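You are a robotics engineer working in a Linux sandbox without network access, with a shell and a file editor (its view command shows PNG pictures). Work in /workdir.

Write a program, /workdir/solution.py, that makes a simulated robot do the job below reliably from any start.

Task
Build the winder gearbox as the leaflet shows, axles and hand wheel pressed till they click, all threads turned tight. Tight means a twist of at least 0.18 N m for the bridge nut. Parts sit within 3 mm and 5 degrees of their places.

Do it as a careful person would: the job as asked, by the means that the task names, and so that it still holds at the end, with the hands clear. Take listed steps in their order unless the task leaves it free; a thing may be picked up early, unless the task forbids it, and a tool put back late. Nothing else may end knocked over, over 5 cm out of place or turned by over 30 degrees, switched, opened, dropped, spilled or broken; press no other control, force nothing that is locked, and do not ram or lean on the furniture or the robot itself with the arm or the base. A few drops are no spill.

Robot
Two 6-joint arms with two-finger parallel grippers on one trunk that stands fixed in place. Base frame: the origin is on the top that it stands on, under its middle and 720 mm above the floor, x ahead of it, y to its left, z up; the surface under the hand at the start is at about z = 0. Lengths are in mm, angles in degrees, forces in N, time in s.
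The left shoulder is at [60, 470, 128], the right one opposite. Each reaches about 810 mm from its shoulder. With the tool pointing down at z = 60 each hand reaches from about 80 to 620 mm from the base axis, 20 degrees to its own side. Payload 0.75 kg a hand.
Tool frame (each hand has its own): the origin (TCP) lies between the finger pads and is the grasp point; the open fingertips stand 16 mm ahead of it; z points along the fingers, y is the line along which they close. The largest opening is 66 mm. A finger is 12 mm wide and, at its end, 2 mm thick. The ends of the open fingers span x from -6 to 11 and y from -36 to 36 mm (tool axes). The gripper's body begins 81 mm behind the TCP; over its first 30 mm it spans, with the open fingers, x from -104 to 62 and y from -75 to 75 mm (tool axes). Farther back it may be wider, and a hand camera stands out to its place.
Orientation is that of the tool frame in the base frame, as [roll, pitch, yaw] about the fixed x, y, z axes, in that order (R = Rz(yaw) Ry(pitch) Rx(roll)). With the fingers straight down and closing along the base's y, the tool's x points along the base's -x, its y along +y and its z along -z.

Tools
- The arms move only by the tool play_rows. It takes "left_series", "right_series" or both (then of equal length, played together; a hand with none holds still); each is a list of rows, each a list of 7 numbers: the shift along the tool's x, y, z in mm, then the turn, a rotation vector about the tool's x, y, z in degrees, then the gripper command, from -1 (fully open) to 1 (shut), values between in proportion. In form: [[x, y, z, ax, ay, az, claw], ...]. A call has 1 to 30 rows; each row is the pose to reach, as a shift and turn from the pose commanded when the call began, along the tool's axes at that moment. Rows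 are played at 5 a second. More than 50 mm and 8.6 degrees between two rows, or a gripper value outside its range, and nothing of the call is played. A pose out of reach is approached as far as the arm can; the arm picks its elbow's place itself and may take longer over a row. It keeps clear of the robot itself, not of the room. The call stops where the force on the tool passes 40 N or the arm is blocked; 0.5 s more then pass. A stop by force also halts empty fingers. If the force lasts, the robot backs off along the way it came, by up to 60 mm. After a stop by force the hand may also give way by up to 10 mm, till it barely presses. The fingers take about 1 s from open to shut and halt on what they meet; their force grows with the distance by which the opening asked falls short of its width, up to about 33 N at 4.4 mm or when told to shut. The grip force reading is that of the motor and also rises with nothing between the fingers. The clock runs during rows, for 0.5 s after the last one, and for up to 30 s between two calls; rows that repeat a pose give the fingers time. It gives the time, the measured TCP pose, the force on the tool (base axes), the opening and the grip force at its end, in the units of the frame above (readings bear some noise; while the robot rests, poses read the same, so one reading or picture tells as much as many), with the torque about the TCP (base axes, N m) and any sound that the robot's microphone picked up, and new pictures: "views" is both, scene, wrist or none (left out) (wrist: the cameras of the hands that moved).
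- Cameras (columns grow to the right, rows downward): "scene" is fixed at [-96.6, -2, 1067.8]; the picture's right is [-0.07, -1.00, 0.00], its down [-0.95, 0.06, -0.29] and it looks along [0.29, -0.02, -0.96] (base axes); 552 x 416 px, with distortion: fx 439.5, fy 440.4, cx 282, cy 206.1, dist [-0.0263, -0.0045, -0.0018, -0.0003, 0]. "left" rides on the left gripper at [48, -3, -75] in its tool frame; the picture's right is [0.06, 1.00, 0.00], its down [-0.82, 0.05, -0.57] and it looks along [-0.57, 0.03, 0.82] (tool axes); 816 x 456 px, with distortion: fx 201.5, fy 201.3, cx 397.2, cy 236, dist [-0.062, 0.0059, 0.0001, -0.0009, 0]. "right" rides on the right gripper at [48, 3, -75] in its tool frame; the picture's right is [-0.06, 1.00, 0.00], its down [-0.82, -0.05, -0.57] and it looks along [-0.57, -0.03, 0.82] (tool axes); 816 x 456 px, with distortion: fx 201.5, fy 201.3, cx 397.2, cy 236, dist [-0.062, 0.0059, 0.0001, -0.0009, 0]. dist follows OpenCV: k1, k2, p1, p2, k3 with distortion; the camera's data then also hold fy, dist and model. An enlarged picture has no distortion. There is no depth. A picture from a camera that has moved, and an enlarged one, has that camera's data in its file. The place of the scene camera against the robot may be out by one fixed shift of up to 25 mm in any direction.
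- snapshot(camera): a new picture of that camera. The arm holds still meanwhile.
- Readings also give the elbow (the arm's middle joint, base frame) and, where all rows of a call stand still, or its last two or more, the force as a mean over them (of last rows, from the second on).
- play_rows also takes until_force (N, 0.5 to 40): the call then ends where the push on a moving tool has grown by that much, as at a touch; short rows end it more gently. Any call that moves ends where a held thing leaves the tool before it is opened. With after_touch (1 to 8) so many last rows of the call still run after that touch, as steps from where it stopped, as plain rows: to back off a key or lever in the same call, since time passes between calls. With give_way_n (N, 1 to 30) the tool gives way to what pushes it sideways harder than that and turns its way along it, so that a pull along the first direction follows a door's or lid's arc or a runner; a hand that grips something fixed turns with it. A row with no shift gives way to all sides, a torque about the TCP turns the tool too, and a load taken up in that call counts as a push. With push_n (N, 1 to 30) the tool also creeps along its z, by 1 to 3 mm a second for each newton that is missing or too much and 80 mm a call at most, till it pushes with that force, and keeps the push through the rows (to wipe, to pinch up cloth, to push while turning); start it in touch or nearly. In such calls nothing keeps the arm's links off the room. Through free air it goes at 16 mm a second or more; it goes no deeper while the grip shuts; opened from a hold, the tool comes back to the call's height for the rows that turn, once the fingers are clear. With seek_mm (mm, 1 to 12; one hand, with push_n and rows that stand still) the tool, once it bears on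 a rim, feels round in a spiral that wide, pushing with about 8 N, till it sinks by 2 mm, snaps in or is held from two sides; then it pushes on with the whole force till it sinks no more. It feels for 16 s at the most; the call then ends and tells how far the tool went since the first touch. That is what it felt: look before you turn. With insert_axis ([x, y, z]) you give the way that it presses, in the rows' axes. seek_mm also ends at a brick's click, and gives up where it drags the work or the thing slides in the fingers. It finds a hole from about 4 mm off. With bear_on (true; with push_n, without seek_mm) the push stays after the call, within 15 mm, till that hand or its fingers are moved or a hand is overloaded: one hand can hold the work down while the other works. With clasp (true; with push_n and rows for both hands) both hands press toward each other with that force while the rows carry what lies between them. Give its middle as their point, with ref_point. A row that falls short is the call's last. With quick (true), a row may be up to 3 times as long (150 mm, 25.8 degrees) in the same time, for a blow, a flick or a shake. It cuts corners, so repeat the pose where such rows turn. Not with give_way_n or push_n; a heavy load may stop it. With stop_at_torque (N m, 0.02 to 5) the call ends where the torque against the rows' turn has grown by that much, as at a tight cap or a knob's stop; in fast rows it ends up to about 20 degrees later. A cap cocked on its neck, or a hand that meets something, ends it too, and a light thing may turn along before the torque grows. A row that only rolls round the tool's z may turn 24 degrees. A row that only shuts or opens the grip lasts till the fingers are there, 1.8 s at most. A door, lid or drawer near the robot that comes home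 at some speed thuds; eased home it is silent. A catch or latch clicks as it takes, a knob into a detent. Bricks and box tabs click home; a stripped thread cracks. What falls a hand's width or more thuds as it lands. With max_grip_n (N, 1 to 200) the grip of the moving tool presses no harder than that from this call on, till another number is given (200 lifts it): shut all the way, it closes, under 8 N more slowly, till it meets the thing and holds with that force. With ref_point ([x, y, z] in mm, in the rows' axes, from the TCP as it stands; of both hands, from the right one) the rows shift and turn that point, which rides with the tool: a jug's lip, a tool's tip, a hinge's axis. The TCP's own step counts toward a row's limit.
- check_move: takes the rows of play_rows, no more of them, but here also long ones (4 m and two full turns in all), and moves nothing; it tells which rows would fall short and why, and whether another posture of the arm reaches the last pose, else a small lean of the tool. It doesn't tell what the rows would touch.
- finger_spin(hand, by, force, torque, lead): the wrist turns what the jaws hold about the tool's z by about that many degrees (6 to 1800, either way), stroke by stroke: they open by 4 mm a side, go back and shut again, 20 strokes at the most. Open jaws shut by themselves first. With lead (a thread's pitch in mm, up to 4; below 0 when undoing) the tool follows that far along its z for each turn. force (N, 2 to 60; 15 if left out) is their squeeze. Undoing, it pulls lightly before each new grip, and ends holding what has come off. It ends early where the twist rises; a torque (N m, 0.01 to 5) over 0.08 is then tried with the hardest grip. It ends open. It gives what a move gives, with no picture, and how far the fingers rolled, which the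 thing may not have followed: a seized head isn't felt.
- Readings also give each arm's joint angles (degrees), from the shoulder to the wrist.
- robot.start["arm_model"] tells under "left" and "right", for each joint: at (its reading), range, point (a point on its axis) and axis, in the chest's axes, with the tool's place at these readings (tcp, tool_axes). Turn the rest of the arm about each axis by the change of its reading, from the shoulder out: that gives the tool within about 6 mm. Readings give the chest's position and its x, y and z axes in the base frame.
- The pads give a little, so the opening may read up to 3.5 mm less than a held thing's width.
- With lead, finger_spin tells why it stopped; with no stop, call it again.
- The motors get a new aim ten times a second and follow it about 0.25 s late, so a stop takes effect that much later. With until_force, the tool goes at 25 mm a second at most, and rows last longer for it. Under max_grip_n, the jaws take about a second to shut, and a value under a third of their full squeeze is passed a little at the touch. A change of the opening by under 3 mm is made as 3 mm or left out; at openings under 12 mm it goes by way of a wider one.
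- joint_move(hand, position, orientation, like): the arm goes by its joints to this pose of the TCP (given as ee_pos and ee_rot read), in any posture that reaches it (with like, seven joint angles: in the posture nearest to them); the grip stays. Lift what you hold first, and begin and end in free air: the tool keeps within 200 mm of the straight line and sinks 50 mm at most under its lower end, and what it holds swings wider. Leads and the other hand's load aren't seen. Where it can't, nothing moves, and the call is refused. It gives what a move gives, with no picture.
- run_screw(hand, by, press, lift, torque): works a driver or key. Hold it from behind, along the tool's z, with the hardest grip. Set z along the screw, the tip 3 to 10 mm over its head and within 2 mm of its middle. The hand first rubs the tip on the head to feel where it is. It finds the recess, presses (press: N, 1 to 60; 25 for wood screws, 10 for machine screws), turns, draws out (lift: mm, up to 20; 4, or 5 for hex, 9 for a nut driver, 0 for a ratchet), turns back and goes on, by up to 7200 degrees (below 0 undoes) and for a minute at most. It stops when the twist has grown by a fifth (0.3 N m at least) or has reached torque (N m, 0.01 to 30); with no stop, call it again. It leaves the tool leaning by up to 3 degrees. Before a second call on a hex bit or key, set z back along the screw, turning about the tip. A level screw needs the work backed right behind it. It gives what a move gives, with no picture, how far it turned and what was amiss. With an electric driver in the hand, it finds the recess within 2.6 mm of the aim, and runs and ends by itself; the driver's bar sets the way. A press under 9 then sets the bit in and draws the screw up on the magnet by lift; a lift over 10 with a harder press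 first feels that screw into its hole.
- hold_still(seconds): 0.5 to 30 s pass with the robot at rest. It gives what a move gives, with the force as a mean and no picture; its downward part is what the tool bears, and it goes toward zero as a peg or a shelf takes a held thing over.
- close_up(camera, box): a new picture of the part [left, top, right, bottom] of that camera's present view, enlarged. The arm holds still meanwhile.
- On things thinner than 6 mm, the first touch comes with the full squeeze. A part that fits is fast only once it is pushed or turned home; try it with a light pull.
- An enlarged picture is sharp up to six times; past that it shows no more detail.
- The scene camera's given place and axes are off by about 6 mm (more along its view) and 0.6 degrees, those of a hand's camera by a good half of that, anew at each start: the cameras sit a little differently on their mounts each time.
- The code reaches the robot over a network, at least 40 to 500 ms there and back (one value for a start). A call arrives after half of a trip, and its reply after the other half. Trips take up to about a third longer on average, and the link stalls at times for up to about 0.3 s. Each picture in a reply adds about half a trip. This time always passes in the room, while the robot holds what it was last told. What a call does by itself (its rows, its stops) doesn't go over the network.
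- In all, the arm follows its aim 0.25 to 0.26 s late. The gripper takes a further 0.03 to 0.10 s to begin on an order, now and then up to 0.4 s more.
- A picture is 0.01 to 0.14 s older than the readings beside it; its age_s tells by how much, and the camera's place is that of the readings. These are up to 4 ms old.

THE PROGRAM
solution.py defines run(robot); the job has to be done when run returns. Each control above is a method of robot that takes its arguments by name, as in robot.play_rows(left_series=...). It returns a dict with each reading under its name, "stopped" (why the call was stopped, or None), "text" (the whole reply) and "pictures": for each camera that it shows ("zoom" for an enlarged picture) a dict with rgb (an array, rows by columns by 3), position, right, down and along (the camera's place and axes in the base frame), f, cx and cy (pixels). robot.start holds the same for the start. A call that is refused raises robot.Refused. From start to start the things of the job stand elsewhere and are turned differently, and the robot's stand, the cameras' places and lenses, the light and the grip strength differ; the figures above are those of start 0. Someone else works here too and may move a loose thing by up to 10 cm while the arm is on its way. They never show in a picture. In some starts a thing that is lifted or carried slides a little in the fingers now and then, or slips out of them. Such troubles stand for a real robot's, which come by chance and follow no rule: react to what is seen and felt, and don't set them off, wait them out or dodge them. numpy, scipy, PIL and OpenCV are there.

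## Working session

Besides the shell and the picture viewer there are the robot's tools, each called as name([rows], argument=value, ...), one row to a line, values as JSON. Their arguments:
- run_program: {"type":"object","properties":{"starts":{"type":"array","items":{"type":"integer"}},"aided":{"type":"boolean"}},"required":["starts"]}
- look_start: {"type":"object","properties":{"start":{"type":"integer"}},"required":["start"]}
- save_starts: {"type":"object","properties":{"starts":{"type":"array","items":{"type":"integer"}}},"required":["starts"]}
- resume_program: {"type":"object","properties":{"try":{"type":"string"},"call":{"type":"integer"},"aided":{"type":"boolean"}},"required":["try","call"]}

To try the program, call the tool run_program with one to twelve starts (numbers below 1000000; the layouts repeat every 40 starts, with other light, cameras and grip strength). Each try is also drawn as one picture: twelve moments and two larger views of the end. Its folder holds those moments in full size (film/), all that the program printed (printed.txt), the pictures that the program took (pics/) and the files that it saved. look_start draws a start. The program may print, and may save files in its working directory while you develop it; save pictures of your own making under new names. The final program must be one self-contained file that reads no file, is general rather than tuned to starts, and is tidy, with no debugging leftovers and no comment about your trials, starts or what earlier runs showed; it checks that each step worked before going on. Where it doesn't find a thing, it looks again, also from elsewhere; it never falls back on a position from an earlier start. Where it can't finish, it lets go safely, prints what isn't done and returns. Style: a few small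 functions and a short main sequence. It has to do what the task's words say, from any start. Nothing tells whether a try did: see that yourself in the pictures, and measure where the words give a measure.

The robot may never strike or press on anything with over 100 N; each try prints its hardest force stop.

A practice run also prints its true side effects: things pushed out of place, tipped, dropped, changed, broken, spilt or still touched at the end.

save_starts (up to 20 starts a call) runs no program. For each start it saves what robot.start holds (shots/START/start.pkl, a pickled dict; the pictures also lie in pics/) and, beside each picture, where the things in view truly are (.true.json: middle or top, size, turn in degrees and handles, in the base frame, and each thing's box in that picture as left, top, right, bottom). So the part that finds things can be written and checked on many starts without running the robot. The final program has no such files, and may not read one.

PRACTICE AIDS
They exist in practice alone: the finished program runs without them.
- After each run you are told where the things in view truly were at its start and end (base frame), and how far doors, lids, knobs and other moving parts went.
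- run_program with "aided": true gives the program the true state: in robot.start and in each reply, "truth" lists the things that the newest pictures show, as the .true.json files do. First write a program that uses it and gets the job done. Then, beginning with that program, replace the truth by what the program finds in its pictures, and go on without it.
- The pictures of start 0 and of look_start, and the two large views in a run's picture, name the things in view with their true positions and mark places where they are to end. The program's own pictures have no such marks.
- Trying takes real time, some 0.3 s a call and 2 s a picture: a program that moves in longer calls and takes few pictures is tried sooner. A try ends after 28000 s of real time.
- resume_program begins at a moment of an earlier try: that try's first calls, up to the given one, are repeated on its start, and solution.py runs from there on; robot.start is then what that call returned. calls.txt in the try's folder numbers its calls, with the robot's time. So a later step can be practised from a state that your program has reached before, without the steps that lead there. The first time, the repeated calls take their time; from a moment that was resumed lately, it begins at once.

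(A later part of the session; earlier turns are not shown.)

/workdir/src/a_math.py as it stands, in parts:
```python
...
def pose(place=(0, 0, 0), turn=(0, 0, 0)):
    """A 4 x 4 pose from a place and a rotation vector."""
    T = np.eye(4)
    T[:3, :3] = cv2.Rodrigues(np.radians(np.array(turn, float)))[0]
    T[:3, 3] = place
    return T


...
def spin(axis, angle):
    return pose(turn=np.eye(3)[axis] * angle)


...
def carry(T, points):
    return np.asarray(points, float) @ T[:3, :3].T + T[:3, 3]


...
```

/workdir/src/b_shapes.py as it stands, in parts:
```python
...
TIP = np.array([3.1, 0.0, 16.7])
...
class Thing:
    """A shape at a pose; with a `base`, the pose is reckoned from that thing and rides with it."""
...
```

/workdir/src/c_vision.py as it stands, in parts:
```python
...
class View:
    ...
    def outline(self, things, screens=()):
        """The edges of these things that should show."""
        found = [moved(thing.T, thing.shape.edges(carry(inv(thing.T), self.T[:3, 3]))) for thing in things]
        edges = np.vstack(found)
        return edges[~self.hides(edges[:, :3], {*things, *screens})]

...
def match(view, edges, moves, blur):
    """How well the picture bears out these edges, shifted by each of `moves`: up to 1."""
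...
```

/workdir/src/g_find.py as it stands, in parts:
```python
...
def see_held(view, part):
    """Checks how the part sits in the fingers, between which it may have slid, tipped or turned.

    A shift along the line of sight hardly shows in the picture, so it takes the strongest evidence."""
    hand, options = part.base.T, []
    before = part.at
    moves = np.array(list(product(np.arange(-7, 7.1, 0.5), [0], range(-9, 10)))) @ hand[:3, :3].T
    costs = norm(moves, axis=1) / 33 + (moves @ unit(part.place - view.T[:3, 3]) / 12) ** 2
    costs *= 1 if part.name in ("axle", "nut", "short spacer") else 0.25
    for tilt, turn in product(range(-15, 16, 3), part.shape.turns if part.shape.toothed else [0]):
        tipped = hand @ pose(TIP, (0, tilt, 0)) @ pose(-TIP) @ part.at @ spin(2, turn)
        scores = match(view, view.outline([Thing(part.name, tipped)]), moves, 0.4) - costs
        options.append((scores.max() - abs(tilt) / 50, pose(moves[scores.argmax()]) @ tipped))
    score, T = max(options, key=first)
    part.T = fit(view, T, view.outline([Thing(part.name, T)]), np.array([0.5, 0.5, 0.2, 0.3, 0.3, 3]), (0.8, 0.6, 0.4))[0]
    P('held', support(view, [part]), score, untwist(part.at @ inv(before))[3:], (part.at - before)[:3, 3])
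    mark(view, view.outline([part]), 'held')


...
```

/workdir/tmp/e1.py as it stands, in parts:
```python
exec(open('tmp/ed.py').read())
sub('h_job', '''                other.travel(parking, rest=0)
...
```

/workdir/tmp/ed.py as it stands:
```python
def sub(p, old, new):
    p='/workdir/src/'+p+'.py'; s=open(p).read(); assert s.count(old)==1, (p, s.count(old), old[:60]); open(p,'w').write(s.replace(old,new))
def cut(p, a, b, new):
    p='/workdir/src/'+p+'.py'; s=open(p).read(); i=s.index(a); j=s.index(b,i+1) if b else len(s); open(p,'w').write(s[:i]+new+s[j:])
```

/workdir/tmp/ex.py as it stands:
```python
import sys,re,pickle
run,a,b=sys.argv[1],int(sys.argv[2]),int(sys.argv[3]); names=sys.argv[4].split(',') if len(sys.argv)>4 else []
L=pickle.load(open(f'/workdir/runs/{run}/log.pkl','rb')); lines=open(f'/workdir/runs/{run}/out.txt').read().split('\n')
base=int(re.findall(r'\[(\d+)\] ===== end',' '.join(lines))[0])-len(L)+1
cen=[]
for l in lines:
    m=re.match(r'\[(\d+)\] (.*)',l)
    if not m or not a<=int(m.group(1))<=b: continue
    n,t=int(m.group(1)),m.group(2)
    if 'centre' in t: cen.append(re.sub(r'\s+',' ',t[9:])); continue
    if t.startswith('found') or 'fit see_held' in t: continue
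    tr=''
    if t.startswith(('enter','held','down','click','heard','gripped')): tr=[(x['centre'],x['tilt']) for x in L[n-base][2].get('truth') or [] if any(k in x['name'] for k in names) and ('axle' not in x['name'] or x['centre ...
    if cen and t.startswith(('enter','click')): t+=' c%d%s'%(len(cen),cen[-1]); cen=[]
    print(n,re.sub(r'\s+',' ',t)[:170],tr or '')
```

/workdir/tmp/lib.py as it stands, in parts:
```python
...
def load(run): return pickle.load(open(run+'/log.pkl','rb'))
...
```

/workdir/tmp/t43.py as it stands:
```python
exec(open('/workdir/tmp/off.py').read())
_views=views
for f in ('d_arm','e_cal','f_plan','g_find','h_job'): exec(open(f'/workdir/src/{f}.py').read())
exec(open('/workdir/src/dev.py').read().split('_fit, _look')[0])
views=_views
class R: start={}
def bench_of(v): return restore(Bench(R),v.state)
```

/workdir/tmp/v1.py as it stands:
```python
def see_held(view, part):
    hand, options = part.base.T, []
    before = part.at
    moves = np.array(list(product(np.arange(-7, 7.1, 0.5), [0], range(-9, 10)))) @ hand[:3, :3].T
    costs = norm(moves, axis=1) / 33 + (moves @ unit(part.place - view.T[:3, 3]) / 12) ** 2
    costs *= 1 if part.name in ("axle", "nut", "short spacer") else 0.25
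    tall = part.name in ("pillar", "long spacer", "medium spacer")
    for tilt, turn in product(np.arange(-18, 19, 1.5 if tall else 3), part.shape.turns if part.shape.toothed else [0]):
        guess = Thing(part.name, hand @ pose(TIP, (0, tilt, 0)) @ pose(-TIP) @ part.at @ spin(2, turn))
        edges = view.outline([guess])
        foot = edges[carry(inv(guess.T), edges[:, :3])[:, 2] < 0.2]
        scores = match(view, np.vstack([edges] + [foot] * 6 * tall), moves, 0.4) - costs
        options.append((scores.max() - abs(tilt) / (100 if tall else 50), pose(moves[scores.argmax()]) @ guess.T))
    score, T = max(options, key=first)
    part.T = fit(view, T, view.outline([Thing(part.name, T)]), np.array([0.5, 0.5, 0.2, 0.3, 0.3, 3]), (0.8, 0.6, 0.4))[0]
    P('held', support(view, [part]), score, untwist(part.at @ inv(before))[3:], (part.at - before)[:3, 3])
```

```bash
cd /workdir && sed -i 's/tall = part.name in ("pillar", "long spacer", "medium spacer")/tall = part.name in ("pillar", "long spacer", "axle")/; s/\[:, 2\] < 0.2\]/[:, 2] < 1.3]/' tmp/v1.py && (python3 tmp/t114.py axle > /tmp/o1.txt &  python3 tmp/t114.py axle,pillar tmp/v1.py > /tmp/o2.txt; wait); cat /tmp/o1.txt; echo; cat /tmp/o2.txt
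```

```text
048_start1 90 axle ['0.75', '0.58'] mv [ 4.7 -0.1  0.9] rot 6.0 tilt 6.0 true 0 dz -2.4
048_start1 104 axle ['0.56', '0.57'] mv [-0.1 -0.1  0. ] rot 0.0 tilt 0.2 true 4 dz -0.2
048_start1 305 axle ['0.52', '0.48'] mv [ 1.8 -0.1 -0. ] rot 3.0 tilt 3.0 true None dz None
048_start1 338 axle ['0.41', '0.35'] mv [-1.3 -0.2  0. ] rot -2.9 tilt 1.9 true None dz None
048_start1 355 axle ['0.51', '0.37'] mv [0.4 0.  0.5] rot -6.1 tilt 6.4 true None dz None
048_start2 152 axle ['0.47', '0.40'] mv [-0.7 -0.   0.9] rot -3.0 tilt 3.0 true None dz None
048_start4 110 axle ['0.36', '0.33'] mv [3.5 0.  1. ] rot -0.0 tilt 0.0 true None dz None
048_start4 268 axle ['0.56', '0.45'] mv [ 2.8 -0.  -0. ] rot 3.1 tilt 3.2 true 1 dz -1.7
048_start5 205 axle ['0.49', '0.45'] mv [-0.4  0.1  0.9] rot -3.0 tilt 2.9 true 1 dz -2.4
048_start5 230 axle ['0.52', '0.45'] mv [ 0.2 -0.1  0.8] rot -3.0 tilt 3.0 true 1 dz -1.3
048_start8 111 axle ['0.54', '0.41'] mv [-4.3 -0.1 -1. ] rot -0.1 tilt 0.2 true 1 dz -0.6
052_start1 171 axle ['0.59', '0.52'] mv [ 1.2  0.  -0.2] rot 3.0 tilt 2.9 true 4 dz -3.4
052_start10 106 axle ['0.63', '0.47'] mv [ 5.3 -0.  -0.1] rot -0.0 tilt 0.3 true 0 dz -0.7
052_start10 150 axle ['0.44', '0.41'] mv [-0.4 -0.1  0.7] rot -3.0 tilt 2.6 true None dz None
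052_start11 95 axle ['0.63', '0.41'] mv [ 4.5 -0.  -1.1] rot 9.0 tilt 9.0 true 8 dz -2.9
052_start4 140 axle ['0.46', '0.39'] mv [ 0.1  0.  -0.3] rot -2.9 tilt 3.1 true 1 dz -0.9
052_start4 169 axle ['0.53', '0.42'] mv [ 0.6  0.  -0.3] rot -3.0 tilt 3.1 true 1 dz -0.1
052_start9 90 axle ['0.56', '0.48'] mv [ 1.6  0.  -0.1] rot 3.1 tilt 3.2 true None dz None
axle 74 mean [ 0.09 -0.93] rms [1.1  1.34]
0.13868314378401814

048_start1 90 axle ['0.75', '0.70'] mv [ 4.7 -0.1  0.9] rot 6.0 tilt 6.0 true 0 dz -2.4
048_start1 104 axle ['0.68', '0.62'] mv [-3.6 -0.   0.3] rot -3.1 tilt 3.1 true 4 dz -0.3
048_start1 172 axle ['0.55', '0.59'] mv [-0.  -0.  -0.2] rot 1.5 tilt 1.2 true 0 dz -1.8
048_start1 232 axle ['0.50', '0.70'] mv [ 0.1 -0.  -0.1] rot 1.4 tilt 1.2 true 1 dz -2.1
048_start1 316 axle ['0.42', '0.33'] mv [6.  0.1 1.7] rot 4.5 tilt 4.8 true None dz None
048_start1 328 axle ['0.45', '0.37'] mv [ 0.  -0.1  0.1] rot -1.5 tilt 1.4 true None dz None
048_start1 338 axle ['0.39', '0.36'] mv [-1.6 -0.1  0.1] rot -2.9 tilt 1.9 true None dz None
048_start1 355 axle ['0.53', '0.18'] mv [-1.4  0.1 -0.8] rot -9.0 tilt 9.2 true None dz None
048_start1 372 axle ['0.36', '0.10'] mv [0.4 0.  0.2] rot 3.0 tilt 3.3 true None dz None
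048_start1 389 axle ['0.37', '0.13'] mv [ 1.2 -0.   1.1] rot 1.5 tilt 1.1 true None dz None
048_start1 406 axle ['0.44', '0.07'] mv [-1.2  0.  -0.8] rot -9.0 tilt 9.2 true None dz None
048_start1 411 axle ['0.32', '0.06'] mv [0.7 0.  0.1] rot 1.5 tilt 1.3 true None dz None
048_start2 97 axle ['0.61', '0.60'] mv [-0.7  0.   0.5] rot -2.9 tilt 3.1 true 0 dz 1.8
048_start2 570 pillar ['0.81', '0.83'] mv [ 2.8 -0.  -1.1] rot 3.1 tilt 2.9 true 4 dz 2.0
048_start4 110 axle ['0.29', '0.48'] mv [ 3.  -0.   1.2] rot 2.9 tilt 3.0 true None dz None
048_start4 268 axle ['0.60', '0.50'] mv [ 3.4 -0.   1. ] rot 4.4 tilt 4.6 true 1 dz -2.8
048_start5 78 axle ['0.71', '0.71'] mv [-2.6  0.1 -0.1] rot 0.1 tilt 0.2 true 0 dz -1.5
048_start6 99 axle ['0.66', '0.49'] mv [6.5 0.1 0.7] rot 7.5 tilt 7.4 true 0 dz -2.6
048_start7 230 axle ['0.60', '0.74'] mv [ 0.5 -0.  -0.2] rot 1.4 tilt 1.1 true 0 dz -1.1
048_start8 78 axle ['0.57', '0.45'] mv [-1.6 -0.  -0.7] rot -1.5 tilt 1.8 true 0 dz 1.3
048_start8 111 axle ['0.54', '0.53'] mv [-4.2 -0.1 -0.9] rot -0.0 tilt 0.1 true 1 dz -0.7
052_start1 134 axle ['0.53', '0.72'] mv [ 0.3 -0.1 -0.2] rot 1.4 tilt 1.3 true 0 dz -2.4
052_start1 159 axle ['0.54', '0.73'] mv [-0.4 -0.1  0.1] rot -1.5 tilt 1.8 true 1 dz -1.8
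052_start1 171 axle ['0.59', '0.71'] mv [ 1.2  0.  -0.2] rot 3.0 tilt 2.9 true 4 dz -3.4
052_start1 212 axle ['0.66', '0.54'] mv [ 7.3 -0.   1.8] rot 9.0 tilt 9.2 true 0 dz -4.4
052_start1 236 axle ['0.65', '0.51'] mv [ 7.9 -0.   1.8] rot 9.0 tilt 9.0 true None dz None
052_start10 81 axle ['0.61', '0.75'] mv [-0.4 -0.1  0.2] rot -1.5 tilt 1.5 true 0 dz -0.1
052_start10 106 axle ['0.64', '0.63'] mv [ 6.1 -0.  -0.2] rot 1.3 tilt 1.3 true 0 dz -0.9
052_start10 150 axle ['0.44', '0.46'] mv [-0.4 -0.1  0.7] rot -3.0 tilt 2.6 true None dz None
052_start10 176 axle ['0.35', '0.33'] mv [ 0.3 -0.2 -0.2] rot -3.1 tilt 3.2 true 1 dz 0.1
052_start11 95 axle ['0.62', '0.64'] mv [ 4.6 -0.  -1. ] rot 9.1 tilt 9.1 true 8 dz -3.0
052_start11 117 axle ['0.59', '0.54'] mv [ 6.6 -0.1  0.5] rot 7.3 tilt 7.1 true 0 dz -1.6
052_start11 206 axle ['0.43', '0.60'] mv [ 1.9 -0.   0.1] rot 1.6 tilt 1.8 true None dz None
052_start3 142 axle ['0.54', '0.46'] mv [ 8.7 -0.1  1.7] rot 10.4 tilt 10.3 true 1 dz -3.9
052_start3 192 axle ['0.63', '0.77'] mv [ 0.2  0.1 -0.2] rot 1.6 tilt 1.6 true 1 dz -2.8
052_start3 540 pillar ['0.77', '0.77'] mv [ 1.2 -0.1 -3. ] rot 0.0 tilt 0.1 true 0 dz -0.4
052_start4 169 axle ['0.53', '0.56'] mv [ 0.6  0.  -0.3] rot -3.0 tilt 3.1 true 1 dz -0.1
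052_start4 521 pillar ['0.82', '0.83'] mv [ 1.6  0.1 -2. ] rot 0.0 tilt 0.1 true 1 dz 2.2
052_start4 566 pillar ['0.79', '0.77'] mv [ 5.4  0.1 -0.2] rot 7.6 tilt 7.7 true 8 dz 0.7
052_start4 580 pillar ['0.85', '0.77'] mv [ 6.4 -0.   0.7] rot 9.0 tilt 9.3 true 9 dz 0.2
052_start4 595 pillar ['0.86', '0.76'] mv [ 7.4 -0.1 -0.4] rot 10.5 tilt 10.7 true 10 dz -0.8
052_start4 604 pillar ['0.88', '0.77'] mv [ 9.3  0.1 -0.4] rot 12.0 tilt 12.3 true 11 dz -1.4
052_start5 156 axle ['0.46', '0.55'] mv [ 3.8 -0.1  0.1] rot 3.0 tilt 2.9 true 1 dz 0.4
052_start5 733 pillar ['0.86', '0.77'] mv [ 8.2 -0.1 -0.7] rot 12.0 tilt 11.8 true 12 dz 1.1
052_start7 90 axle ['0.54', '0.51'] mv [-0.1 -0.1 -0.9] rot -1.4 tilt 1.5 true None dz None
052_start7 217 axle ['0.64', '0.77'] mv [ 0.6  0.  -0.2] rot 1.5 tilt 1.7 true 0 dz -1.0
052_start7 550 pillar ['0.83', '0.79'] mv [ 5.7  0.  -0.3] rot 8.9 tilt 8.4 true 8 dz -0.1
052_start7 561 pillar ['0.83', '0.78'] mv [ 6.2 -0.1  0.7] rot 9.0 tilt 8.6 true 9 dz -0.3
052_start7 576 pillar ['0.89', '0.74'] mv [10.6 -0.2 -0.8] rot 15.1 tilt 14.7 true 16 dz -0.2
052_start9 90 axle ['0.56', '0.71'] mv [ 1.6  0.  -0.1] rot 3.1 tilt 3.2 true None dz None
052_start9 191 axle ['0.64', '0.73'] mv [ 1.1 -0.   0. ] rot 1.5 tilt 1.4 true 1 dz -1.1
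axle 74 mean [ 0.79 -1.06] rms [2.26 1.55]
pillar 45 mean [-0.08  0.72] rms [0.53 1.26]
0.4495950572344722
```

```bash
cd /workdir && sed -i 's/tall = part.name in ("pillar", "long spacer", "axle")/tall = part.name == "pillar"/; s/1.5 if tall else 3/3/; s/(100 if tall else 50)/50/' tmp/v1.py && sed 's/\[foot\] \* 6/[foot] * 10/' tmp/v1.py > tmp/v2.py && (python3 tmp/t114.py pillar tmp/v1.py > /tmp/o1.txt &  python3 tmp/t114.py pillar tmp/v2.py > /tmp/o2.txt; wait); cat /tmp/o1.txt; echo; cat /tmp/o2.txt
```

```text
048_start2 570 pillar ['0.81', '0.80'] mv [ 2.8 -0.  -1.1] rot 3.1 tilt 2.9 true 4 dz 2.0
052_start3 540 pillar ['0.77', '0.77'] mv [ 1.2 -0.1 -3. ] rot 0.0 tilt 0.1 true 0 dz -0.4
052_start4 521 pillar ['0.82', '0.83'] mv [ 1.6  0.1 -2. ] rot 0.0 tilt 0.1 true 1 dz 2.2
052_start4 566 pillar ['0.81', '0.66'] mv [ 5.4  0.1 -2.1] rot 6.1 tilt 6.2 true 8 dz 2.6
052_start4 580 pillar ['0.85', '0.68'] mv [ 6.4 -0.   0.7] rot 9.0 tilt 9.3 true 9 dz 0.2
052_start4 595 pillar ['0.82', '0.66'] mv [ 7.  -0.  -1.2] rot 9.1 tilt 9.3 true 10 dz 0.1
052_start4 604 pillar ['0.88', '0.65'] mv [ 9.3  0.1 -0.4] rot 12.0 tilt 12.3 true 11 dz -1.4
052_start5 733 pillar ['0.86', '0.65'] mv [ 8.2 -0.1 -0.7] rot 12.0 tilt 11.8 true 12 dz 1.1
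052_start7 550 pillar ['0.83', '0.70'] mv [ 5.7  0.  -0.3] rot 8.9 tilt 8.4 true 8 dz -0.1
052_start7 561 pillar ['0.83', '0.69'] mv [ 6.2 -0.1  0.7] rot 9.0 tilt 8.6 true 9 dz -0.3
052_start7 576 pillar ['0.89', '0.59'] mv [10.6 -0.2 -0.8] rot 15.1 tilt 14.7 true 16 dz -0.2
pillar 45 mean [-0.15  0.78] rms [0.59 1.31]
0.3148953702714708

048_start2 570 pillar ['0.81', '0.82'] mv [ 2.8 -0.  -1.1] rot 3.1 tilt 2.9 true 4 dz 2.0
052_start3 540 pillar ['0.77', '0.79'] mv [ 1.2 -0.1 -3. ] rot 0.0 tilt 0.1 true 0 dz -0.4
052_start4 521 pillar ['0.82', '0.85'] mv [ 1.6  0.1 -2. ] rot 0.0 tilt 0.1 true 1 dz 2.2
052_start4 566 pillar ['0.81', '0.66'] mv [ 5.4  0.1 -2.1] rot 6.1 tilt 6.2 true 8 dz 2.6
052_start4 580 pillar ['0.81', '0.69'] mv [ 6.9 -0.2 -0.3] rot 9.0 tilt 9.2 true 9 dz 1.2
052_start4 595 pillar ['0.82', '0.67'] mv [ 7.  -0.  -1.2] rot 9.1 tilt 9.3 true 10 dz 0.1
052_start4 604 pillar ['0.88', '0.66'] mv [ 9.3  0.1 -0.4] rot 12.0 tilt 12.3 true 11 dz -1.4
052_start5 733 pillar ['0.85', '0.66'] mv [7.7 0.1 0.3] rot 12.0 tilt 11.8 true 12 dz 0.1
052_start7 550 pillar ['0.83', '0.71'] mv [ 5.7  0.  -0.3] rot 8.9 tilt 8.4 true 8 dz -0.1
052_start7 561 pillar ['0.82', '0.70'] mv [ 6.7 -0.  -0.2] rot 8.9 tilt 8.6 true 9 dz 0.7
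052_start7 576 pillar ['0.90', '0.60'] mv [11.2 -0.  -1.8] rot 15.1 tilt 14.7 true 16 dz 0.8
pillar 45 mean [-0.15  0.81] rms [0.59 1.31]
0.3689970440334744
```

```bash
cd /workdir && python3 - <<'EOF'
exec(open('tmp/ed.py').read())
sub('g_find','''        tipped = hand @ pose(TIP, (0, tilt, 0)) @ pose(-TIP) @ part.at @ spin(2, turn)
        scores = match(view, view.outline([Thing(part.name, tipped)]), moves, 0.4) - costs
''','''        tipped = hand @ pose(TIP, (0, tilt, 0)) @ pose(-TIP) @ part.at @ spin(2, turn)
        edges = view.outline([Thing(part.name, tipped)])
        foot = edges[carry(inv(tipped), edges[:, :3])[:, 2] < 1]
        scores = match(view, np.vstack([edges] + [foot] * 6 * (part.name == "pillar")), moves, 0.4) - costs
''')
sub('g_find','''    A shift along the line of sight hardly shows in the picture, so it takes the strongest evidence."""''',
'''    A shift along the line of sight hardly shows, so it takes the strongest evidence; a pillar's tilt shows at its foot."""''')
EOF
python3 tmp/ex.py 052_start1 275 345 spacer | grep -v "fit see_bed" | cut -c1-220; python3 tmp/ex.py 052_start9 405 620 "double gear" | grep -v "fit see_bed" | cut -c1-220
```

```text
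276 gripped 12.20 [-1.37 -0.09 2.42] [([238.0, 294.0, 4.0], 0), ([159.0, 180.0, 9.0], 0), ([214.0, 97.0, 13.0], 0)]
278 ===== held t 573.30 
281 held 0.56 0.53 [-0.01 -0.02 0. ] [-0.09 -0.21 1.01] [([307.0, -31.0, 90.0], 1), ([159.0, 180.0, 9.0], 0), ([214.0, 97.0, 13.0], 0)]
281  bed 0.73 
285 enter [ 2.15 0.52 56.89 0.05 -0.1 ] F [-3.4, 5.1, 6.3] w 12.20 c3[-0.44 0.15] [([311.0, -30.0, 75.0], 0), ([159.0, 180.0, 9.0], 0), ([214.0, 97.0, 13.0], 0)]
286 coax [ 2.38 0.14 56.72 -0.02 -0.17] F [4.3, -7.7, 6.4] w 12.20 
287 coax [ 2.31 0.21 56.72 -0.02 -0.17] F [0.9, -2.0, 4.3] w 12.20 
289 coax [ 2.12 1.05 56.89 0.12 -0.17] F [-0.6, 0.6, 7.4] w 12.20 
290 coax [ 2.55 0.45 56.52 0.05 -0.24] F [3.8, -7.3, 6.3] w 12.20 
290 gauge [ 2.55 0.45 56.52 0.05 -0.24] F [3.8, -7.3, 6.3] w 12.20 
293 held 0.61 0.61 [-0. -0.01 0. ] [-0.13 0.04 -0.04] [([309.0, -28.0, 94.0], 1), ([159.0, 180.0, 9.0], 0), ([214.0, 97.0, 13.0], 0)]
293  bed 0.76 
297 enter [ 1.67 -0.99 53.83 -0.39 -0.37] F [-1.4, 1.2, 5.8] w 12.20 c3[ 0.27 -0.14] [([309.0, -30.0, 74.0], 1), ([159.0, 180.0, 9.0], 0), ([214.0, 97.0, 13.0], 0)]
298 coax [ 2.77 -1.47 50.39 -0.61 -0.86] F [2.8, -5.1, 3.4] w 12.00 
299 down [ 8.7 -4.89 43.31 -1.46 -4.17] F [-7.8, 14.4, 30.4] w 11.80 [([310.0, -33.0, 70.0], 40), ([159.0, 180.0, 9.0], 0), ([214.0, 97.0, 13.0], 0)]
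300 5 [ 8.2 -4.73 43.34 -1.46 -4.32] F [-11.7, 19.5, 26.7] w 11.80 
301 -5 [ 8.25 -4.82 43.34 -1.53 -4.24] F [-11.6, 19.3, 28.7] w 11.80 
302 0 [ 8.79 -4.96 43.22 -1.53 -4.53] F [-12.7, 21.3, 30.5] w 11.80 
303 7 [ 2.38 -3.12 1.96 -0.54 -1.46] F [-0.3, -3.0, 4.9] w 8.80 
307  bed 0.78 
307 seated 0.65 
307 ===== Step(name='medium spacer', x=36.35, z=16, entry=70) t 627.50 
307 move medium spacer [170.76 176.12 1.94] 0.00 left (0, 105, 105) False 
309  fit locate 180 0.73 [-0.08 0.17 0.27 0. ] 
311  fit locate 180 0.78 [ 0.11 -0.42 0.18 -0. ] 
313 gripped 12.40 [0.67 0.66 8.76] [([307.0, -24.0, 20.0], 0), ([160.0, 180.0, 9.0], 0), ([214.0, 97.0, 13.0], 0)]
318 held 0.72 0.70 [-0.02 -0.02 -0. ] [-0.67 -0.07 1.96] [([307.0, -24.0, 20.0], 0), ([166.0, 5.0, 25.0], 0), ([214.0, 97.0, 13.0], 0)]
323 move medium spacer [175. 0. 0.] 0.09 right (0, 255, 270) True 
326  fit locate 181 0.57 [-0.04 -0.19 0.27 -0. ] 
328  fit locate 180 0.73 [-0.55 -0.2 0.7 0.02] 
330 gripped 11.80 [ 1.1 -0.23 9.17] [([307.0, -24.0, 20.0], 0), ([167.0, 4.0, 9.0], 0), ([214.0, 97.0, 13.0], 0)]
332 ===== held t 686.00 
335 held 0.74 0.75 [ 0.03 -0.07 -0. ] [0.29 0.1 0.03] [([307.0, -24.0, 20.0], 0), ([309.0, -60.0, 96.0], 0), ([214.0, 97.0, 13.0], 0)]
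335  bed 0.71 
339 heard: pop [([307.0, -24.0, 20.0], 0), ([308.0, -59.0, 71.0], 1), ([214.0, 97.0, 13.0], 0)]
339 enter [ 0.83 -0.54 48.62 -0.71 0.58] F [-1.0, -2.2, 2.4] w 11.80 c3[0.46 0.36] [([307.0, -24.0, 20.0], 0), ([308.0, -59.0, 71.0], 1), ([214.0, 97.0, 13.0], 0)]
340 down [-0.01 -0.32 2.1 0.06 0.03] F [3.1, 4.7, 11.3] w 11.80 [([307.0, -24.0, 20.0], 0), ([307.0, -59.0, 25.0], 0), ([214.0, 97.0, 13.0], 0)]
344  bed 0.75 
344 seated 0.74 
344 ===== click t 707.00 
344 press axle 36.35 right 240 
405  bed 0.76 
405 seated 0.70 
405  fit see_seated 293 0.94 [ 0.04 0.31 0.06 -0.37] 
405 ===== click t 762.50 
405 press axle -36.35 left 120 
407  bed 0.75 
407 leaning [0. 0.4 0. ] 
415  bear 3.62 [ 0.02 0.15 -0.05 -0.03 0.1 0.04] [-4.9, 8.4, 3.5] [-0.07, -0.09, 0.07] [-0.56 0.41 -0.28] 
416 heard: snap [([242.0, 86.0, 25.0], 0), ([227.0, -442.0, 9.0], 0), ([197.0, -156.0, 9.0], 0)]
416  bear 5.67 [-0.02 0.11 -0.15 -0. 0.04 -0.02] [-1.7, 3.6, 8.5] [0.15, 0.08, -0.01] [-0.45 -0.19 -0.38] 
416 click True 5.67 [-1.7, 3.6, 8.5] [-0.45 -0.19 -0.38] c5[0.36 0.36] [([242.0, 86.0, 25.0], 0), ([227.0, -442.0, 9.0], 0), ([197.0, -156.0, 9.0], 0)]
416 pushed [ 0.06 -0.48 0.38] 
417  ease [-0.01 -0.89 -0.16 0.11 0.26 -0.04] [0.7, -3.4, -3.4] [ 0.16 -0.76 7.02] 
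418 ===== Step(name='double gear', x=0, z=25, entry=70) t 783.50 
418 move double gear [ 194.41 -155.91 0. ] 1.35 right (8, 240, 255) True 
421  fit locate 317 0.97 [-0.27 -0.2 0.19 1.59] 
423  fit locate 308 0.94 [0.3 0.34 0.02 0.09] 
425 gripped 25.70 [ 0.01 -0.79 11.38] [([242.0, 86.0, 25.0], 0), ([227.0, -442.0, 9.0], 0), ([197.0, -156.0, 9.0], 0)]
427 ===== held t 802.40 
428 STOP stopped in row 10 (right hand): the held thing left the tool; the commanded pose is now the measured one 
428 SLIP? stopped in row 10 (right hand): the held thing left the tool; the commanded pose is now the measured one 0.00 
428 TROUBLE stopped in row 10 (right hand): the held thing left the tool; the commanded pose is now the measured one 
456  fit locate 317 0.17 [-0.4 -0.49 0.07 -0.62] 
458  fit locate 317 0.12 [-0.58 -0.03 0.13 0.95] 
458 ===== Step(name='double gear', x=0, z=25, entry=70) t 880.90 
458 move double gear [ 223.78 -442.75 0. ] 3.10 right (-8, 195, 105) True 
460  fit locate 317 0.95 [0.08 0.2 0.49 0.34] 
462  fit locate 299 0.96 [-0.12 0. 0.35 0.03] 
464 gripped 26.20 [-0.78 -0.42 11.05] [([242.0, 86.0, 25.0], 0), ([227.0, -442.0, 9.0], 0), ([197.0, -148.0, 9.0], 180)]
466 ===== held t 905.00 
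470 held 0.69 0.68 [ 0.04 -0.06 -0.08] [0.12 0.02 0.02] [([242.0, 86.0, 25.0], 0), ([244.0, 48.0, 95.0], 1), ([197.0, -148.0, 9.0], 180)]
470  bed 0.77 
476 heard: pop [([242.0, 86.0, 25.0], 0), ([244.0, 50.0, 73.0], 2), ([197.0, -148.0, 9.0], 180)]
476 enter [-1.06 0.11 40.51 -0.66 -0.7 ] F [-1.6, -1.8, 1.9] w 26.20 c5[ 0.25 -0.29] [([242.0, 86.0, 25.0], 0), ([244.0, 50.0, 73.0], 2), ([197.0, -148.0, 9.0], 180)]
477 down [-0.05 0.74 0.28 -0. 0.15] F [1.6, 2.9, 5.1] w 26.20 [([242.0, 86.0, 25.0], 0), ([245.0, 49.0, 33.0], 1), ([197.0, -148.0, 9.0], 180)]
481  bed 0.73 
481 seated 0.76 
481  fit see_seated 297 0.89 [ 0.14 -0.15 0.12 0.17] 
481 ===== click t 933.10 
481 press axle 0.00 left 120 
485  bed 0.74 
485 leaning [ 1.2 -1.2 0. ] 
497  bear 3.36 [-0.04 0.18 -0.08 0.04 -0.3 -0.06] [-2.8, 7.2, 4.3] [0.11, 0.2, -0.02] [ 1.16 -3.26 -0.19] 
498 heard: snap [([242.0, 86.0, 25.0], 0), ([244.0, 48.0, 33.0], 1), ([197.0, -148.0, 9.0], 180)]
498  bear 4.96 [ 0.01 0.19 -0.3 -0.06 0.4 0.04] [-4.6, 11.7, 6.3] [-0.01, 0.0, -0.06] [ 0.99 -3.19 -0.25] 
498 click True 4.96 [-4.6, 11.7, 6.3] [ 0.99 -3.19 -0.25] c8[-0.08 1.21] [([242.0, 86.0, 25.0], 0), ([244.0, 48.0, 33.0], 1), ([197.0, -148.0, 9.0], 180)]
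498 pushed [-3.27 -0.73 0.21] 
499  ease [-0.03 -0.69 -0.2 0.09 -0.21 -0.06] [1.6, -1.8, -4.0] [ 2.07 -5.45 6.32] 
500 ===== Step(name='double gear', x=36.35, z=34, entry=70) t 969.30 
500 TROUBLE the double gear is not to be seen 
526  fit locate 317 0.26 [-0.33 -0.19 -0.02 0.95] 
528  fit locate 317 0.16 [-0.16 -0.38 0.12 0.18] 
528 ===== Step(name='double gear', x=36.35, z=34, entry=70) t 1035.90 
528 TROUBLE the double gear is not to be seen 
555  fit locate 317 0.14 [-0.58 0.48 0.02 0.79] 
557  fit locate 317 0.12 [-0.26 0.05 0.07 0.95] 
557 ===== Step(name='double gear', x=36.35, z=34, entry=70) t 1108.60 
557 TROUBLE the double gear is not to be seen 
584  fit locate 317 0.30 [-0.58 -0.18 -0.02 1.06] 
586  fit locate 317 0.16 [ 0.44 0.6 0.17 -0.32] 
588  fit locate 317 0.22 [-0.27 -0.37 0.01 1.12] 
588 ===== Step(name='double gear', x=36.35, z=34, entry=70) t 1185.50 
588 TROUBLE the double gear is not to be seen 
615  fit locate 317 0.13 [-0.27 0.12 0.05 1.07] 
617  fit locate 317 0.12 [-0.25 -0.2 0.05 1.12] 
617 ===== Step(name='double gear', x=36.35, z=34, entry=70) t 1262.00 
617 TROUBLE the double gear is not to be seen 
```

```bash
cd /workdir && for r in runs/035_* runs/036_* runs/039_* runs/048_* runs/052_*; do n=$(grep -c "gripped" $r/out.txt); echo "$r picks=$n $(grep "STOP.*left the tool\|has slipped" $r/out.txt | grep -v "^.*SLIP?" | cut -c1-40 | tr '\n' ';')"; done; cat runs/052_start9/printed.txt | tail -12
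```

```text
runs/035_start1 picks=0 
runs/035_start12 picks=0 
runs/035_start15 picks=0 
runs/035_start21 picks=0 
runs/035_start24 picks=0 
runs/035_start3 picks=0 
runs/035_start30 picks=0 
runs/035_start39 picks=0 
runs/035_start5 picks=0 
runs/035_start8 picks=0 
runs/036_start1 picks=6 [181] TROUBLE the axle has slipped;
runs/036_start12 picks=5 [229] TROUBLE the axle has slipped;
runs/036_start30 picks=9 
runs/036_start8 picks=8 
runs/039_start1 picks=4 [186] STOP stopped in row 4 (left hand):;
runs/039_start12 picks=17 
runs/039_start30 picks=2 [100] STOP stopped in row 4 (left hand):;
runs/039_start8 picks=2 [145] STOP stopped in row 4 (left hand):;
runs/048_start1 picks=6 
runs/048_start2 picks=23 
runs/048_start3 picks=0 
runs/048_start4 picks=5 
runs/048_start5 picks=23 
runs/048_start6 picks=20 [737] STOP stopped in row 6 (left hand):;
runs/048_start7 picks=21 
runs/048_start8 picks=24 [917] STOP stopped in row 24 (right hand;
runs/052_start1 picks=24 
runs/052_start10 picks=21 [1044] STOP stopped in row 20 (left hand;
runs/052_start11 picks=23 
runs/052_start3 picks=24 [740] STOP stopped in row 28 (left hand);
runs/052_start4 picks=17 
runs/052_start5 picks=17 
runs/052_start7 picks=18 
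runs/052_start9 picks=13 [428] STOP stopped in row 10 (right hand;
Setback: stopped in row 10 (right hand): the held thing left the tool; the commanded pose is now the measured one
Setback: the double gear is not to be seen
Setback: the double gear is not to be seen
Setback: the double gear is not to be seen
Setback: the double gear is not to be seen
Setback: the double gear is not to be seen
Setback: the double gear is not to be seen
Not done: fitting the double gear, fitting the output gear, fitting the pillar, fitting the pillar, fitting the bridge, fitting the nut, fitting the nut, fitting the hand wheel
```

```bash
cd /workdir && grep -B6 -A3 "STOP.*left the tool" runs/039_start1/out.txt runs/039_start30/out.txt runs/039_start8/out.txt runs/048_start6/out.txt runs/048_start8/out.txt -h | cut -c1-170; grep -B5 "has slipped" -h runs/036_start1/out.txt runs/036_start12/out.txt | cut -c1-170
```

```text
[173]   fit see_bed 324 0.87 [ 0.46 -0.11  0.07 -0.05]
[174]   centre [-1.22 -0.43]
[175]   centre [ 0.06 -0.65]
[176]   centre [0.35 0.21]
[177] enter [-0.31 -0.91  5.9   0.53 -0.4 ] F [-2.4, 5.5, 2.0] w 4.60
[178] down [-0.34 -0.84  0.53 -0.26  0.22] F [8.5, -16.5, -0.5] w 4.60
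[186] STOP stopped in row 4 (left hand): the held thing left the tool; the commanded pose is now the measured one
[186] TROUBLE stopped in row 4 (left hand): the held thing left the tool; the commanded pose is now the measured one
[211] found rack 0.49 [385.7 233.    0. ] 106.00
[211] found bridge 0.58 [405.18 -19.17  12.  ] -91.70
--
[88]   fit see_bed 365 0.78 [0.18 0.26 0.05 0.05]
[89]   centre [-0.73 -1.  ]
[90]   centre [0.24 0.2 ]
[91] enter [0.85 1.26 4.85 0.29 0.01] F [-1.8, 5.6, 1.8] w 4.50
[92] heard: snap
[92] down [ 0.34  0.27  1.32 -0.21  0.07] F [1.8, -3.1, 7.3] w 4.50
[100] STOP stopped in row 4 (left hand): the held thing left the tool; the commanded pose is now the measured one
[100] heard: pop
[100] TROUBLE stopped in row 4 (left hand): the held thing left the tool; the commanded pose is now the measured one
[125] found rack 0.45 [397.71 314.96   0.  ] 86.70
--
[134] held [0.84 0.67] [ 0.    0.01 -0.  ] [-0.07 -0.   -0.03]
[134]   fit see_bed 253 0.93 [ 0.12 -0.23  0.06  0.05]
[135]   centre [ 0.08 -0.59]
[136] enter [ 0.79  0.98  5.9  -0.65  0.57] F [-5.5, 12.9, 0.8] w 4.60
[137] heard: snap
[137] down [ 0.85  0.82 -0.05  0.33 -0.17] F [8.0, -20.6, 0.8] w 4.60
[145] STOP stopped in row 4 (left hand): the held thing left the tool; the commanded pose is now the measured one
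[145] heard: pop
[145] TROUBLE stopped in row 4 (left hand): the held thing left the tool; the commanded pose is now the measured one
[170] found rack 0.44 [401.24 239.51   0.  ] 92.40
--
[722]   centre [ 1.06 -0.38]
[723]   centre [0.16 0.46]
[724] enter [ 0.02  1.51  8.2   1.87 -0.13] F [-1.9, 7.7, 4.2] w 24.50
[725] coax [ 0.11  0.75  5.75  1.5  -0.25] F [1.2, 0.9, 7.5] w 24.50
[727] turned 152.59 [-1.82 -3.06 -1.66] [-0.5, -0.8, -3.7] 0.10
[732] turned 452.00 [-0.43 -3.32 -2.84] [-2.9, 2.4, 2.9] 0.12
[737] STOP stopped in row 6 (left hand): the held thing left the tool; the commanded pose is now the measured one
[737] SLIP? stopped in row 6 (left hand): the held thing left the tool; the commanded pose is now the measured one 0.00
[741]   fit see_bed 523 0.24 [ 0.12 -0.41 -0.01 -0.1 ]
[741]   fit see_bed 533 0.65 [-0.05  0.74 -0.09 -0.65]
--
[887] turned 451.47 [-1.06  0.65  0.68] [0.9, 1.9, 0.4] 0.15
[892] turned 750.32 [-1.62  0.71  1.25] [0.0, -0.5, -0.4] 0.12
[897] turned 1049.35 [-1.44  0.48  2.07] [2.4, 2.3, 1.6] 0.18
[902] turned 1348.13 [-1.73  0.63  2.65] [-1.9, -4.2, -0.2] 0.17
[907] turned 1647.29 [-1.74  0.86  3.35] [-2.9, -4.3, 0.3] 0.12
[912] turned 1946.23 [-0.87  0.22  4.  ] [1.3, 1.9, 0.9] 0.15
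[917] STOP stopped in row 24 (right hand): the held thing left the tool; the commanded pose is now the measured one
[917] SLIP? stopped in row 24 (right hand): the held thing left the tool; the commanded pose is now the measured one 0.00
[921]   fit see_bed 360 0.69 [ 0.3  -1.02 -0.09 -0.02]
[921]   bed 0.72
[177] found short spacer 0.20 [332.6  651.93   0.  ] 0.00
[179]   fit locate 168 0.20 [ 0.22  0.66 -2.01 -0.  ]
[179] confirm False [332.6  651.93   0.  ]
[179] ===== Step(name='axle', x=72.7, z=6.0, entry=16.0) t 434.50
[179] ===== held t 434.50
[181] TROUBLE the axle has slipped
--
[224] found short spacer 0.29 [179.66 464.63   0.  ] 0.00
[227]   fit locate 169 0.33 [ 0.11  0.68 -2.68 -0.  ]
[227] confirm True [178.97 461.31  -2.68]
[227] ===== Step(name='axle', x=0.0, z=6.0, entry=16.0) t 450.40
[227] ===== held t 450.40
[229] TROUBLE the axle has slipped
```

```bash
cd /workdir && cat > tmp/t115.py <<'EOF'
# slides in the hand between pick and first line_up, by truth
import re,glob,sys
for r in sorted(sum((glob.glob('runs/%s_start*'%a) for a in sys.argv[1:]),[])):
    out=[]; firstone=False
    for l in open(r+'/out.txt'):
        m=re.search(r"\] move ([a-z ]+) \[",l)
        if m: name=m.group(1); firstone=True
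        m=re.match(r"\[(\d+)\] held \S+ \S+ \[([^\]]*)\] \[([^\]]*)\]",l)
        if m and firstone:
            firstone=False; rot=[float(x) for x in m.group(2).split()]; mv=[float(x) for x in m.group(3).split()]
            if (mv[0]**2+mv[2]**2)**.5>2.2 or abs(rot[1])>2: out.append((int(m.group(1)),name,round(mv[0],1),round(mv[2],1),round(rot[1])))
    print(r[5:],out)
EOF
python3 tmp/t115.py 048 052
```

```text
048_start1 [(90, 'axle', 5.2, -2.4, 4), (172, 'axle', -3.1, 7.3, 3), (305, 'axle', 3.1, -9.0, 0)]
048_start2 [(121, 'axle', -4.5, 2.2, 0), (644, 'bridge', -1.7, -2.7, 0), (667, 'nut', 1.5, -5.2, -1)]
048_start3 []
048_start4 [(133, 'axle', -1.9, 8.3, 0), (200, 'axle', -2.5, 9.2, 0), (268, 'axle', 3.3, -0.8, 3)]
048_start5 [(78, 'axle', -3.6, 0.6, 0), (424, 'double gear', -0.4, 0.7, -3), (542, 'output gear', 1.1, 1.2, 3)]
048_start6 [(200, 'short spacer', -3.9, 5.8, 0)]
048_start7 [(182, 'axle', -2.7, -0.9, 0), (728, 'pillar', 0.5, -3.2, 0)]
048_start8 [(78, 'axle', -3.4, 2.0, 0), (111, 'axle', -5.5, 0.3, 0)]
052_start1 [(574, 'pillar', 0.9, -2.0, 0)]
052_start10 [(106, 'axle', 5.3, -0.1, 0), (150, 'axle', -0.4, 0.7, -3)]
052_start11 [(442, 'double gear', -0.1, 3.9, 0)]
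052_start3 []
052_start4 [(140, 'axle', 0.1, -0.3, -3), (169, 'axle', 0.6, -0.3, -3), (305, 'medium spacer', -1.4, 1.9, 0)]
052_start5 []
052_start7 [(265, 'short spacer', 2.4, 1.0, 0)]
052_start9 []
```

```bash
cd /workdir && python3 - <<'EOF'
import pickle
def show(run,a,b,side,names):
    L=pickle.load(open(f'runs/{run}/log.pkl','rb'))
    for i in range(a,b+1):
        n,k,r=L[i]
        rows=k.get(side+'_series')
        print(i,n,len(rows) if rows else '',r.get('time'),r.get(side+'_ee_pos'),r.get(side+'_ee_rot'),'w',r.get(side+'_gripper_width'),r.get(side+'_finger_force'),r.get(side+'_ft_force'),r.get(side+'_moment'),[l for l in r['text'].split('\n') if l.startswith(('heard','stopped'))],[(t['name'][:6],t['centre'],t['tilt']) for t in r.get('truth') or [] if any(x in t['name'] for x in names)])
show('052_start9',424,430,'right',['double'])
print()
show('052_start3',728,748,'left',['nut','bed'])
EOF
```

```text
424 play_rows 4 797.7 [194.0, -148.3, 27.4] [-177.2, 9.8, -112.1] w 38.5 0.1 [-1.1, 1.5, 4.2] [-0.13, 0.02, -0.09] [] [('double', [242.0, 86.0, 25.0], 0), ('double', [227.0, -442.0, 9.0], 0), ('double', [197.0, -156.0, 9.0], 0)]
425 play_rows 5 799.7 [194.0, -148.5, 27.2] [-177.4, 9.8, -112.0] w 25.7 33.2 [-1.4, 0.4, 5.4] [-0.21, -0.11, -0.07] [] [('double', [242.0, 86.0, 25.0], 0), ('double', [227.0, -442.0, 9.0], 0), ('double', [197.0, -156.0, 9.0], 0)]
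426 play_rows 3 801.0 [194.4, -146.0, 48.9] [-177.4, 10.2, -112.1] w 25.7 32.9 [-0.9, 0.5, -5.6] [0.1, -0.07, -0.06] [] [('double', [242.0, 86.0, 25.0], 0), ('double', [227.0, -442.0, 9.0], 0), ('double', [197.0, -153.0, 30.0], 1)]
427 play_rows 3 802.4 [195.2, -144.7, 124.4] [-177.1, 10.5, -112.3] w 25.5 33.5 [-0.5, 1.1, -5.3] [0.04, -0.07, -0.11] [] [('double', [242.0, 86.0, 25.0], 0), ('double', [227.0, -442.0, 9.0], 0), ('double', [197.0, -153.0, 106.0], 1)]
428 play_rows 12 805.5 [234.2, 8.5, 133.2] [-176.5, 10.4, -106.3] w 0.0 25.6 [1.5, 3.2, 1.2] [-0.14, -0.05, -0.03] ['stopped in row 10 (right hand): the held thing left the tool; the commanded pose is now the measured one'] [('double', [242.0, 86.0, 25.0], 0), ('double', [227.0, -442.0, 9.0], 0), ('double', [197.0, -148.0, 9.0], 180)]
429 play_rows  807.1 [234.2, 8.4, 133.2] [-176.5, 10.4, -106.3] w 0.0 26.1 [0.9, 4.0, 1.4] [-0.08, 0.01, -0.03] [] [('double', [242.0, 86.0, 25.0], 0), ('double', [227.0, -442.0, 9.0], 0), ('double', [197.0, -148.0, 9.0], 180)]
430 play_rows 3 808.6 [234.3, 8.7, 133.2] [-176.5, 10.5, -106.3] w 12.1 0.0 [1.2, 4.3, 2.2] [-0.15, 0.01, -0.02] [] [('double', [242.0, 86.0, 25.0], 0), ('double', [227.0, -442.0, 9.0], 0), ('double', [197.0, -148.0, 9.0], 180)]

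728 play_rows 3 1424.5 [92.6, -64.9, 86.2] [-177.0, 0.9, -57.2] w 37.5 0.1 [1.0, 3.0, -0.9] [0.1, -0.08, 0.13] [] [('gearbo', [179.0, -135.0, 39.0], 0)]
729 play_rows 1 1425.3 [92.5, -65.9, 86.3] [-177.1, 0.7, -57.2] w 37.5 0.1 [0.4, -7.7, 0.6] [0.05, -0.06, 0.11] [] [('gearbo', [179.0, -135.0, 39.0], 0)]
730 play_rows 14 1428.9 [91.2, -65.7, 86.4] [-179.3, 2.8, -117.8] w 37.5 0.1 [-0.6, -0.1, 1.0] [-0.06, 0.07, -0.1] [] [('gearbo', [179.0, -135.0, 39.0], 0)]
731 play_rows 5 1430.7 [90.9, -65.3, 86.4] [-179.4, 2.9, -117.6] w 24.6 33.1 [1.3, -3.4, 0.0] [0.25, 0.1, -0.04] [] [('gearbo', [179.0, -135.0, 39.0], 0)]
732 play_rows 30 1441.3 [93.4, -65.4, 85.5] [-176.9, 0.7, -56.8] w 24.6 32.9 [0.1, -5.0, 0.4] [0.05, -0.2, 0.11] [] [('gearbo', [179.0, -135.0, 39.0], 0)]
733 play_rows 3 1442.7 [92.8, -64.7, 86.0] [-176.9, 1.0, -57.1] w 37.5 0.1 [0.6, 2.6, -2.0] [-0.16, -0.08, 0.02] [] [('gearbo', [179.0, -135.0, 39.0], 0)]
734 play_rows 1 1443.5 [92.7, -64.7, 86.0] [-176.9, 1.0, -57.1] w 37.5 0.0 [0.4, 0.0, -0.8] [0.05, -0.09, 0.06] [] [('gearbo', [179.0, -135.0, 39.0], 0)]
735 play_rows 14 1446.9 [91.2, -65.6, 85.0] [-179.4, 2.9, -118.1] w 37.5 0.1 [1.2, -6.6, 1.3] [0.06, 0.06, -0.08] [] [('gearbo', [179.0, -135.0, 39.0], 0)]
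736 play_rows 5 1448.7 [91.1, -65.1, 85.0] [-179.3, 3.0, -117.6] w 24.6 33.1 [0.9, 6.3, -0.5] [-0.04, 0.2, -0.07] [] [('gearbo', [179.0, -135.0, 39.0], 0)]
737 play_rows 30 1457.7 [88.9, -63.6, 84.7] [177.0, 1.2, 168.2] w 24.6 33.2 [-1.0, 9.5, -0.3] [0.1, -0.13, 0.14] [] [('gearbo', [179.0, -135.0, 39.0], 0)]
738 play_rows 30 1464.3 [90.2, -63.1, 84.8] [177.7, -2.6, 94.1] w 24.6 32.7 [-1.0, 6.5, -0.2] [-0.06, -0.17, 0.15] [] [('gearbo', [179.0, -136.0, 39.0], 0)]
739 play_rows 30 1473.7 [93.6, -63.8, 84.7] [-178.1, -2.9, 20.4] w 24.6 32.5 [0.0, 1.1, 0.0] [-0.13, -0.11, 0.45] [] [('gearbo', [179.0, -135.0, 39.0], 0)]
740 play_rows 30 1481.2 [100.6, -65.9, 85.0] [-176.8, -0.1, -46.5] w 0.0 25.6 [-0.6, 3.8, -0.8] [-0.12, 0.08, -0.05] ['stopped in row 28 (left hand): the held thing left the tool; the commanded pose is now the measured one'] [('gearbo', [173.0, -126.0, 39.0], 0)]
741 play_rows 5 1483.4 [100.0, -65.9, 85.1] [-176.9, 0.0, -46.5] w 38.0 0.0 [-0.7, 0.9, -0.6] [-0.08, -0.07, 0.03] [] [('gearbo', [173.0, -126.0, 39.0], 0)]
742 play_rows 3 1484.8 [99.9, -67.9, 134.8] [-177.9, -1.2, -46.3] w 38.0 0.1 [-0.9, -2.1, -4.3] [-0.11, -0.04, 0.07] [] [('gearbo', [173.0, -126.0, 39.0], 0)]
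743 joint_move  1485.6 [99.7, -68.9, 135.3] [-178.2, -1.4, -46.3] w 38.0 0.1 [1.7, -12.4, 3.7] [0.11, -0.06, 0.04] [] [('gearbo', [173.0, -126.0, 39.0], 0)]
744 play_rows 30 1492.3 [93.2, -66.3, 112.8] [178.1, -1.5, 95.3] w 38.0 0.1 [0.5, 2.6, 1.1] [-0.02, 0.03, -0.09] [] [('gearbo', [173.0, -126.0, 39.0], 0)]
745 play_rows 1 1493.2 [93.4, -66.3, 112.7] [178.0, -1.5, 95.3] w 38.0 0.1 [1.4, -0.8, 1.4] [0.0, 0.12, -0.1] [] [('gearbo', [173.0, -126.0, 39.0], 0)]
746 play_rows 7 1495.1 [93.5, -65.8, 87.4] [178.0, -2.1, 95.3] w 38.0 0.0 [0.9, -0.7, 3.0] [0.11, 0.08, -0.1] [] [('gearbo', [173.0, -126.0, 39.0], 0)]
747 play_rows 1 1495.9 [93.8, -65.4, 86.1] [177.9, -2.1, 95.4] w 38.0 0.0 [0.0, 6.1, -1.9] [-0.11, 0.09, -0.11] [] [('gearbo', [173.0, -126.0, 39.0], 0)]
748 play_rows 7 1497.9 [105.9, -64.8, 93.0] [-178.5, 2.6, -117.1] w 38.0 0.3 [3.6, 0.0, 9.6] [0.02, 0.24, -0.29] [] [('gearbo', [165.0, -136.0, 46.0], 16)]
```

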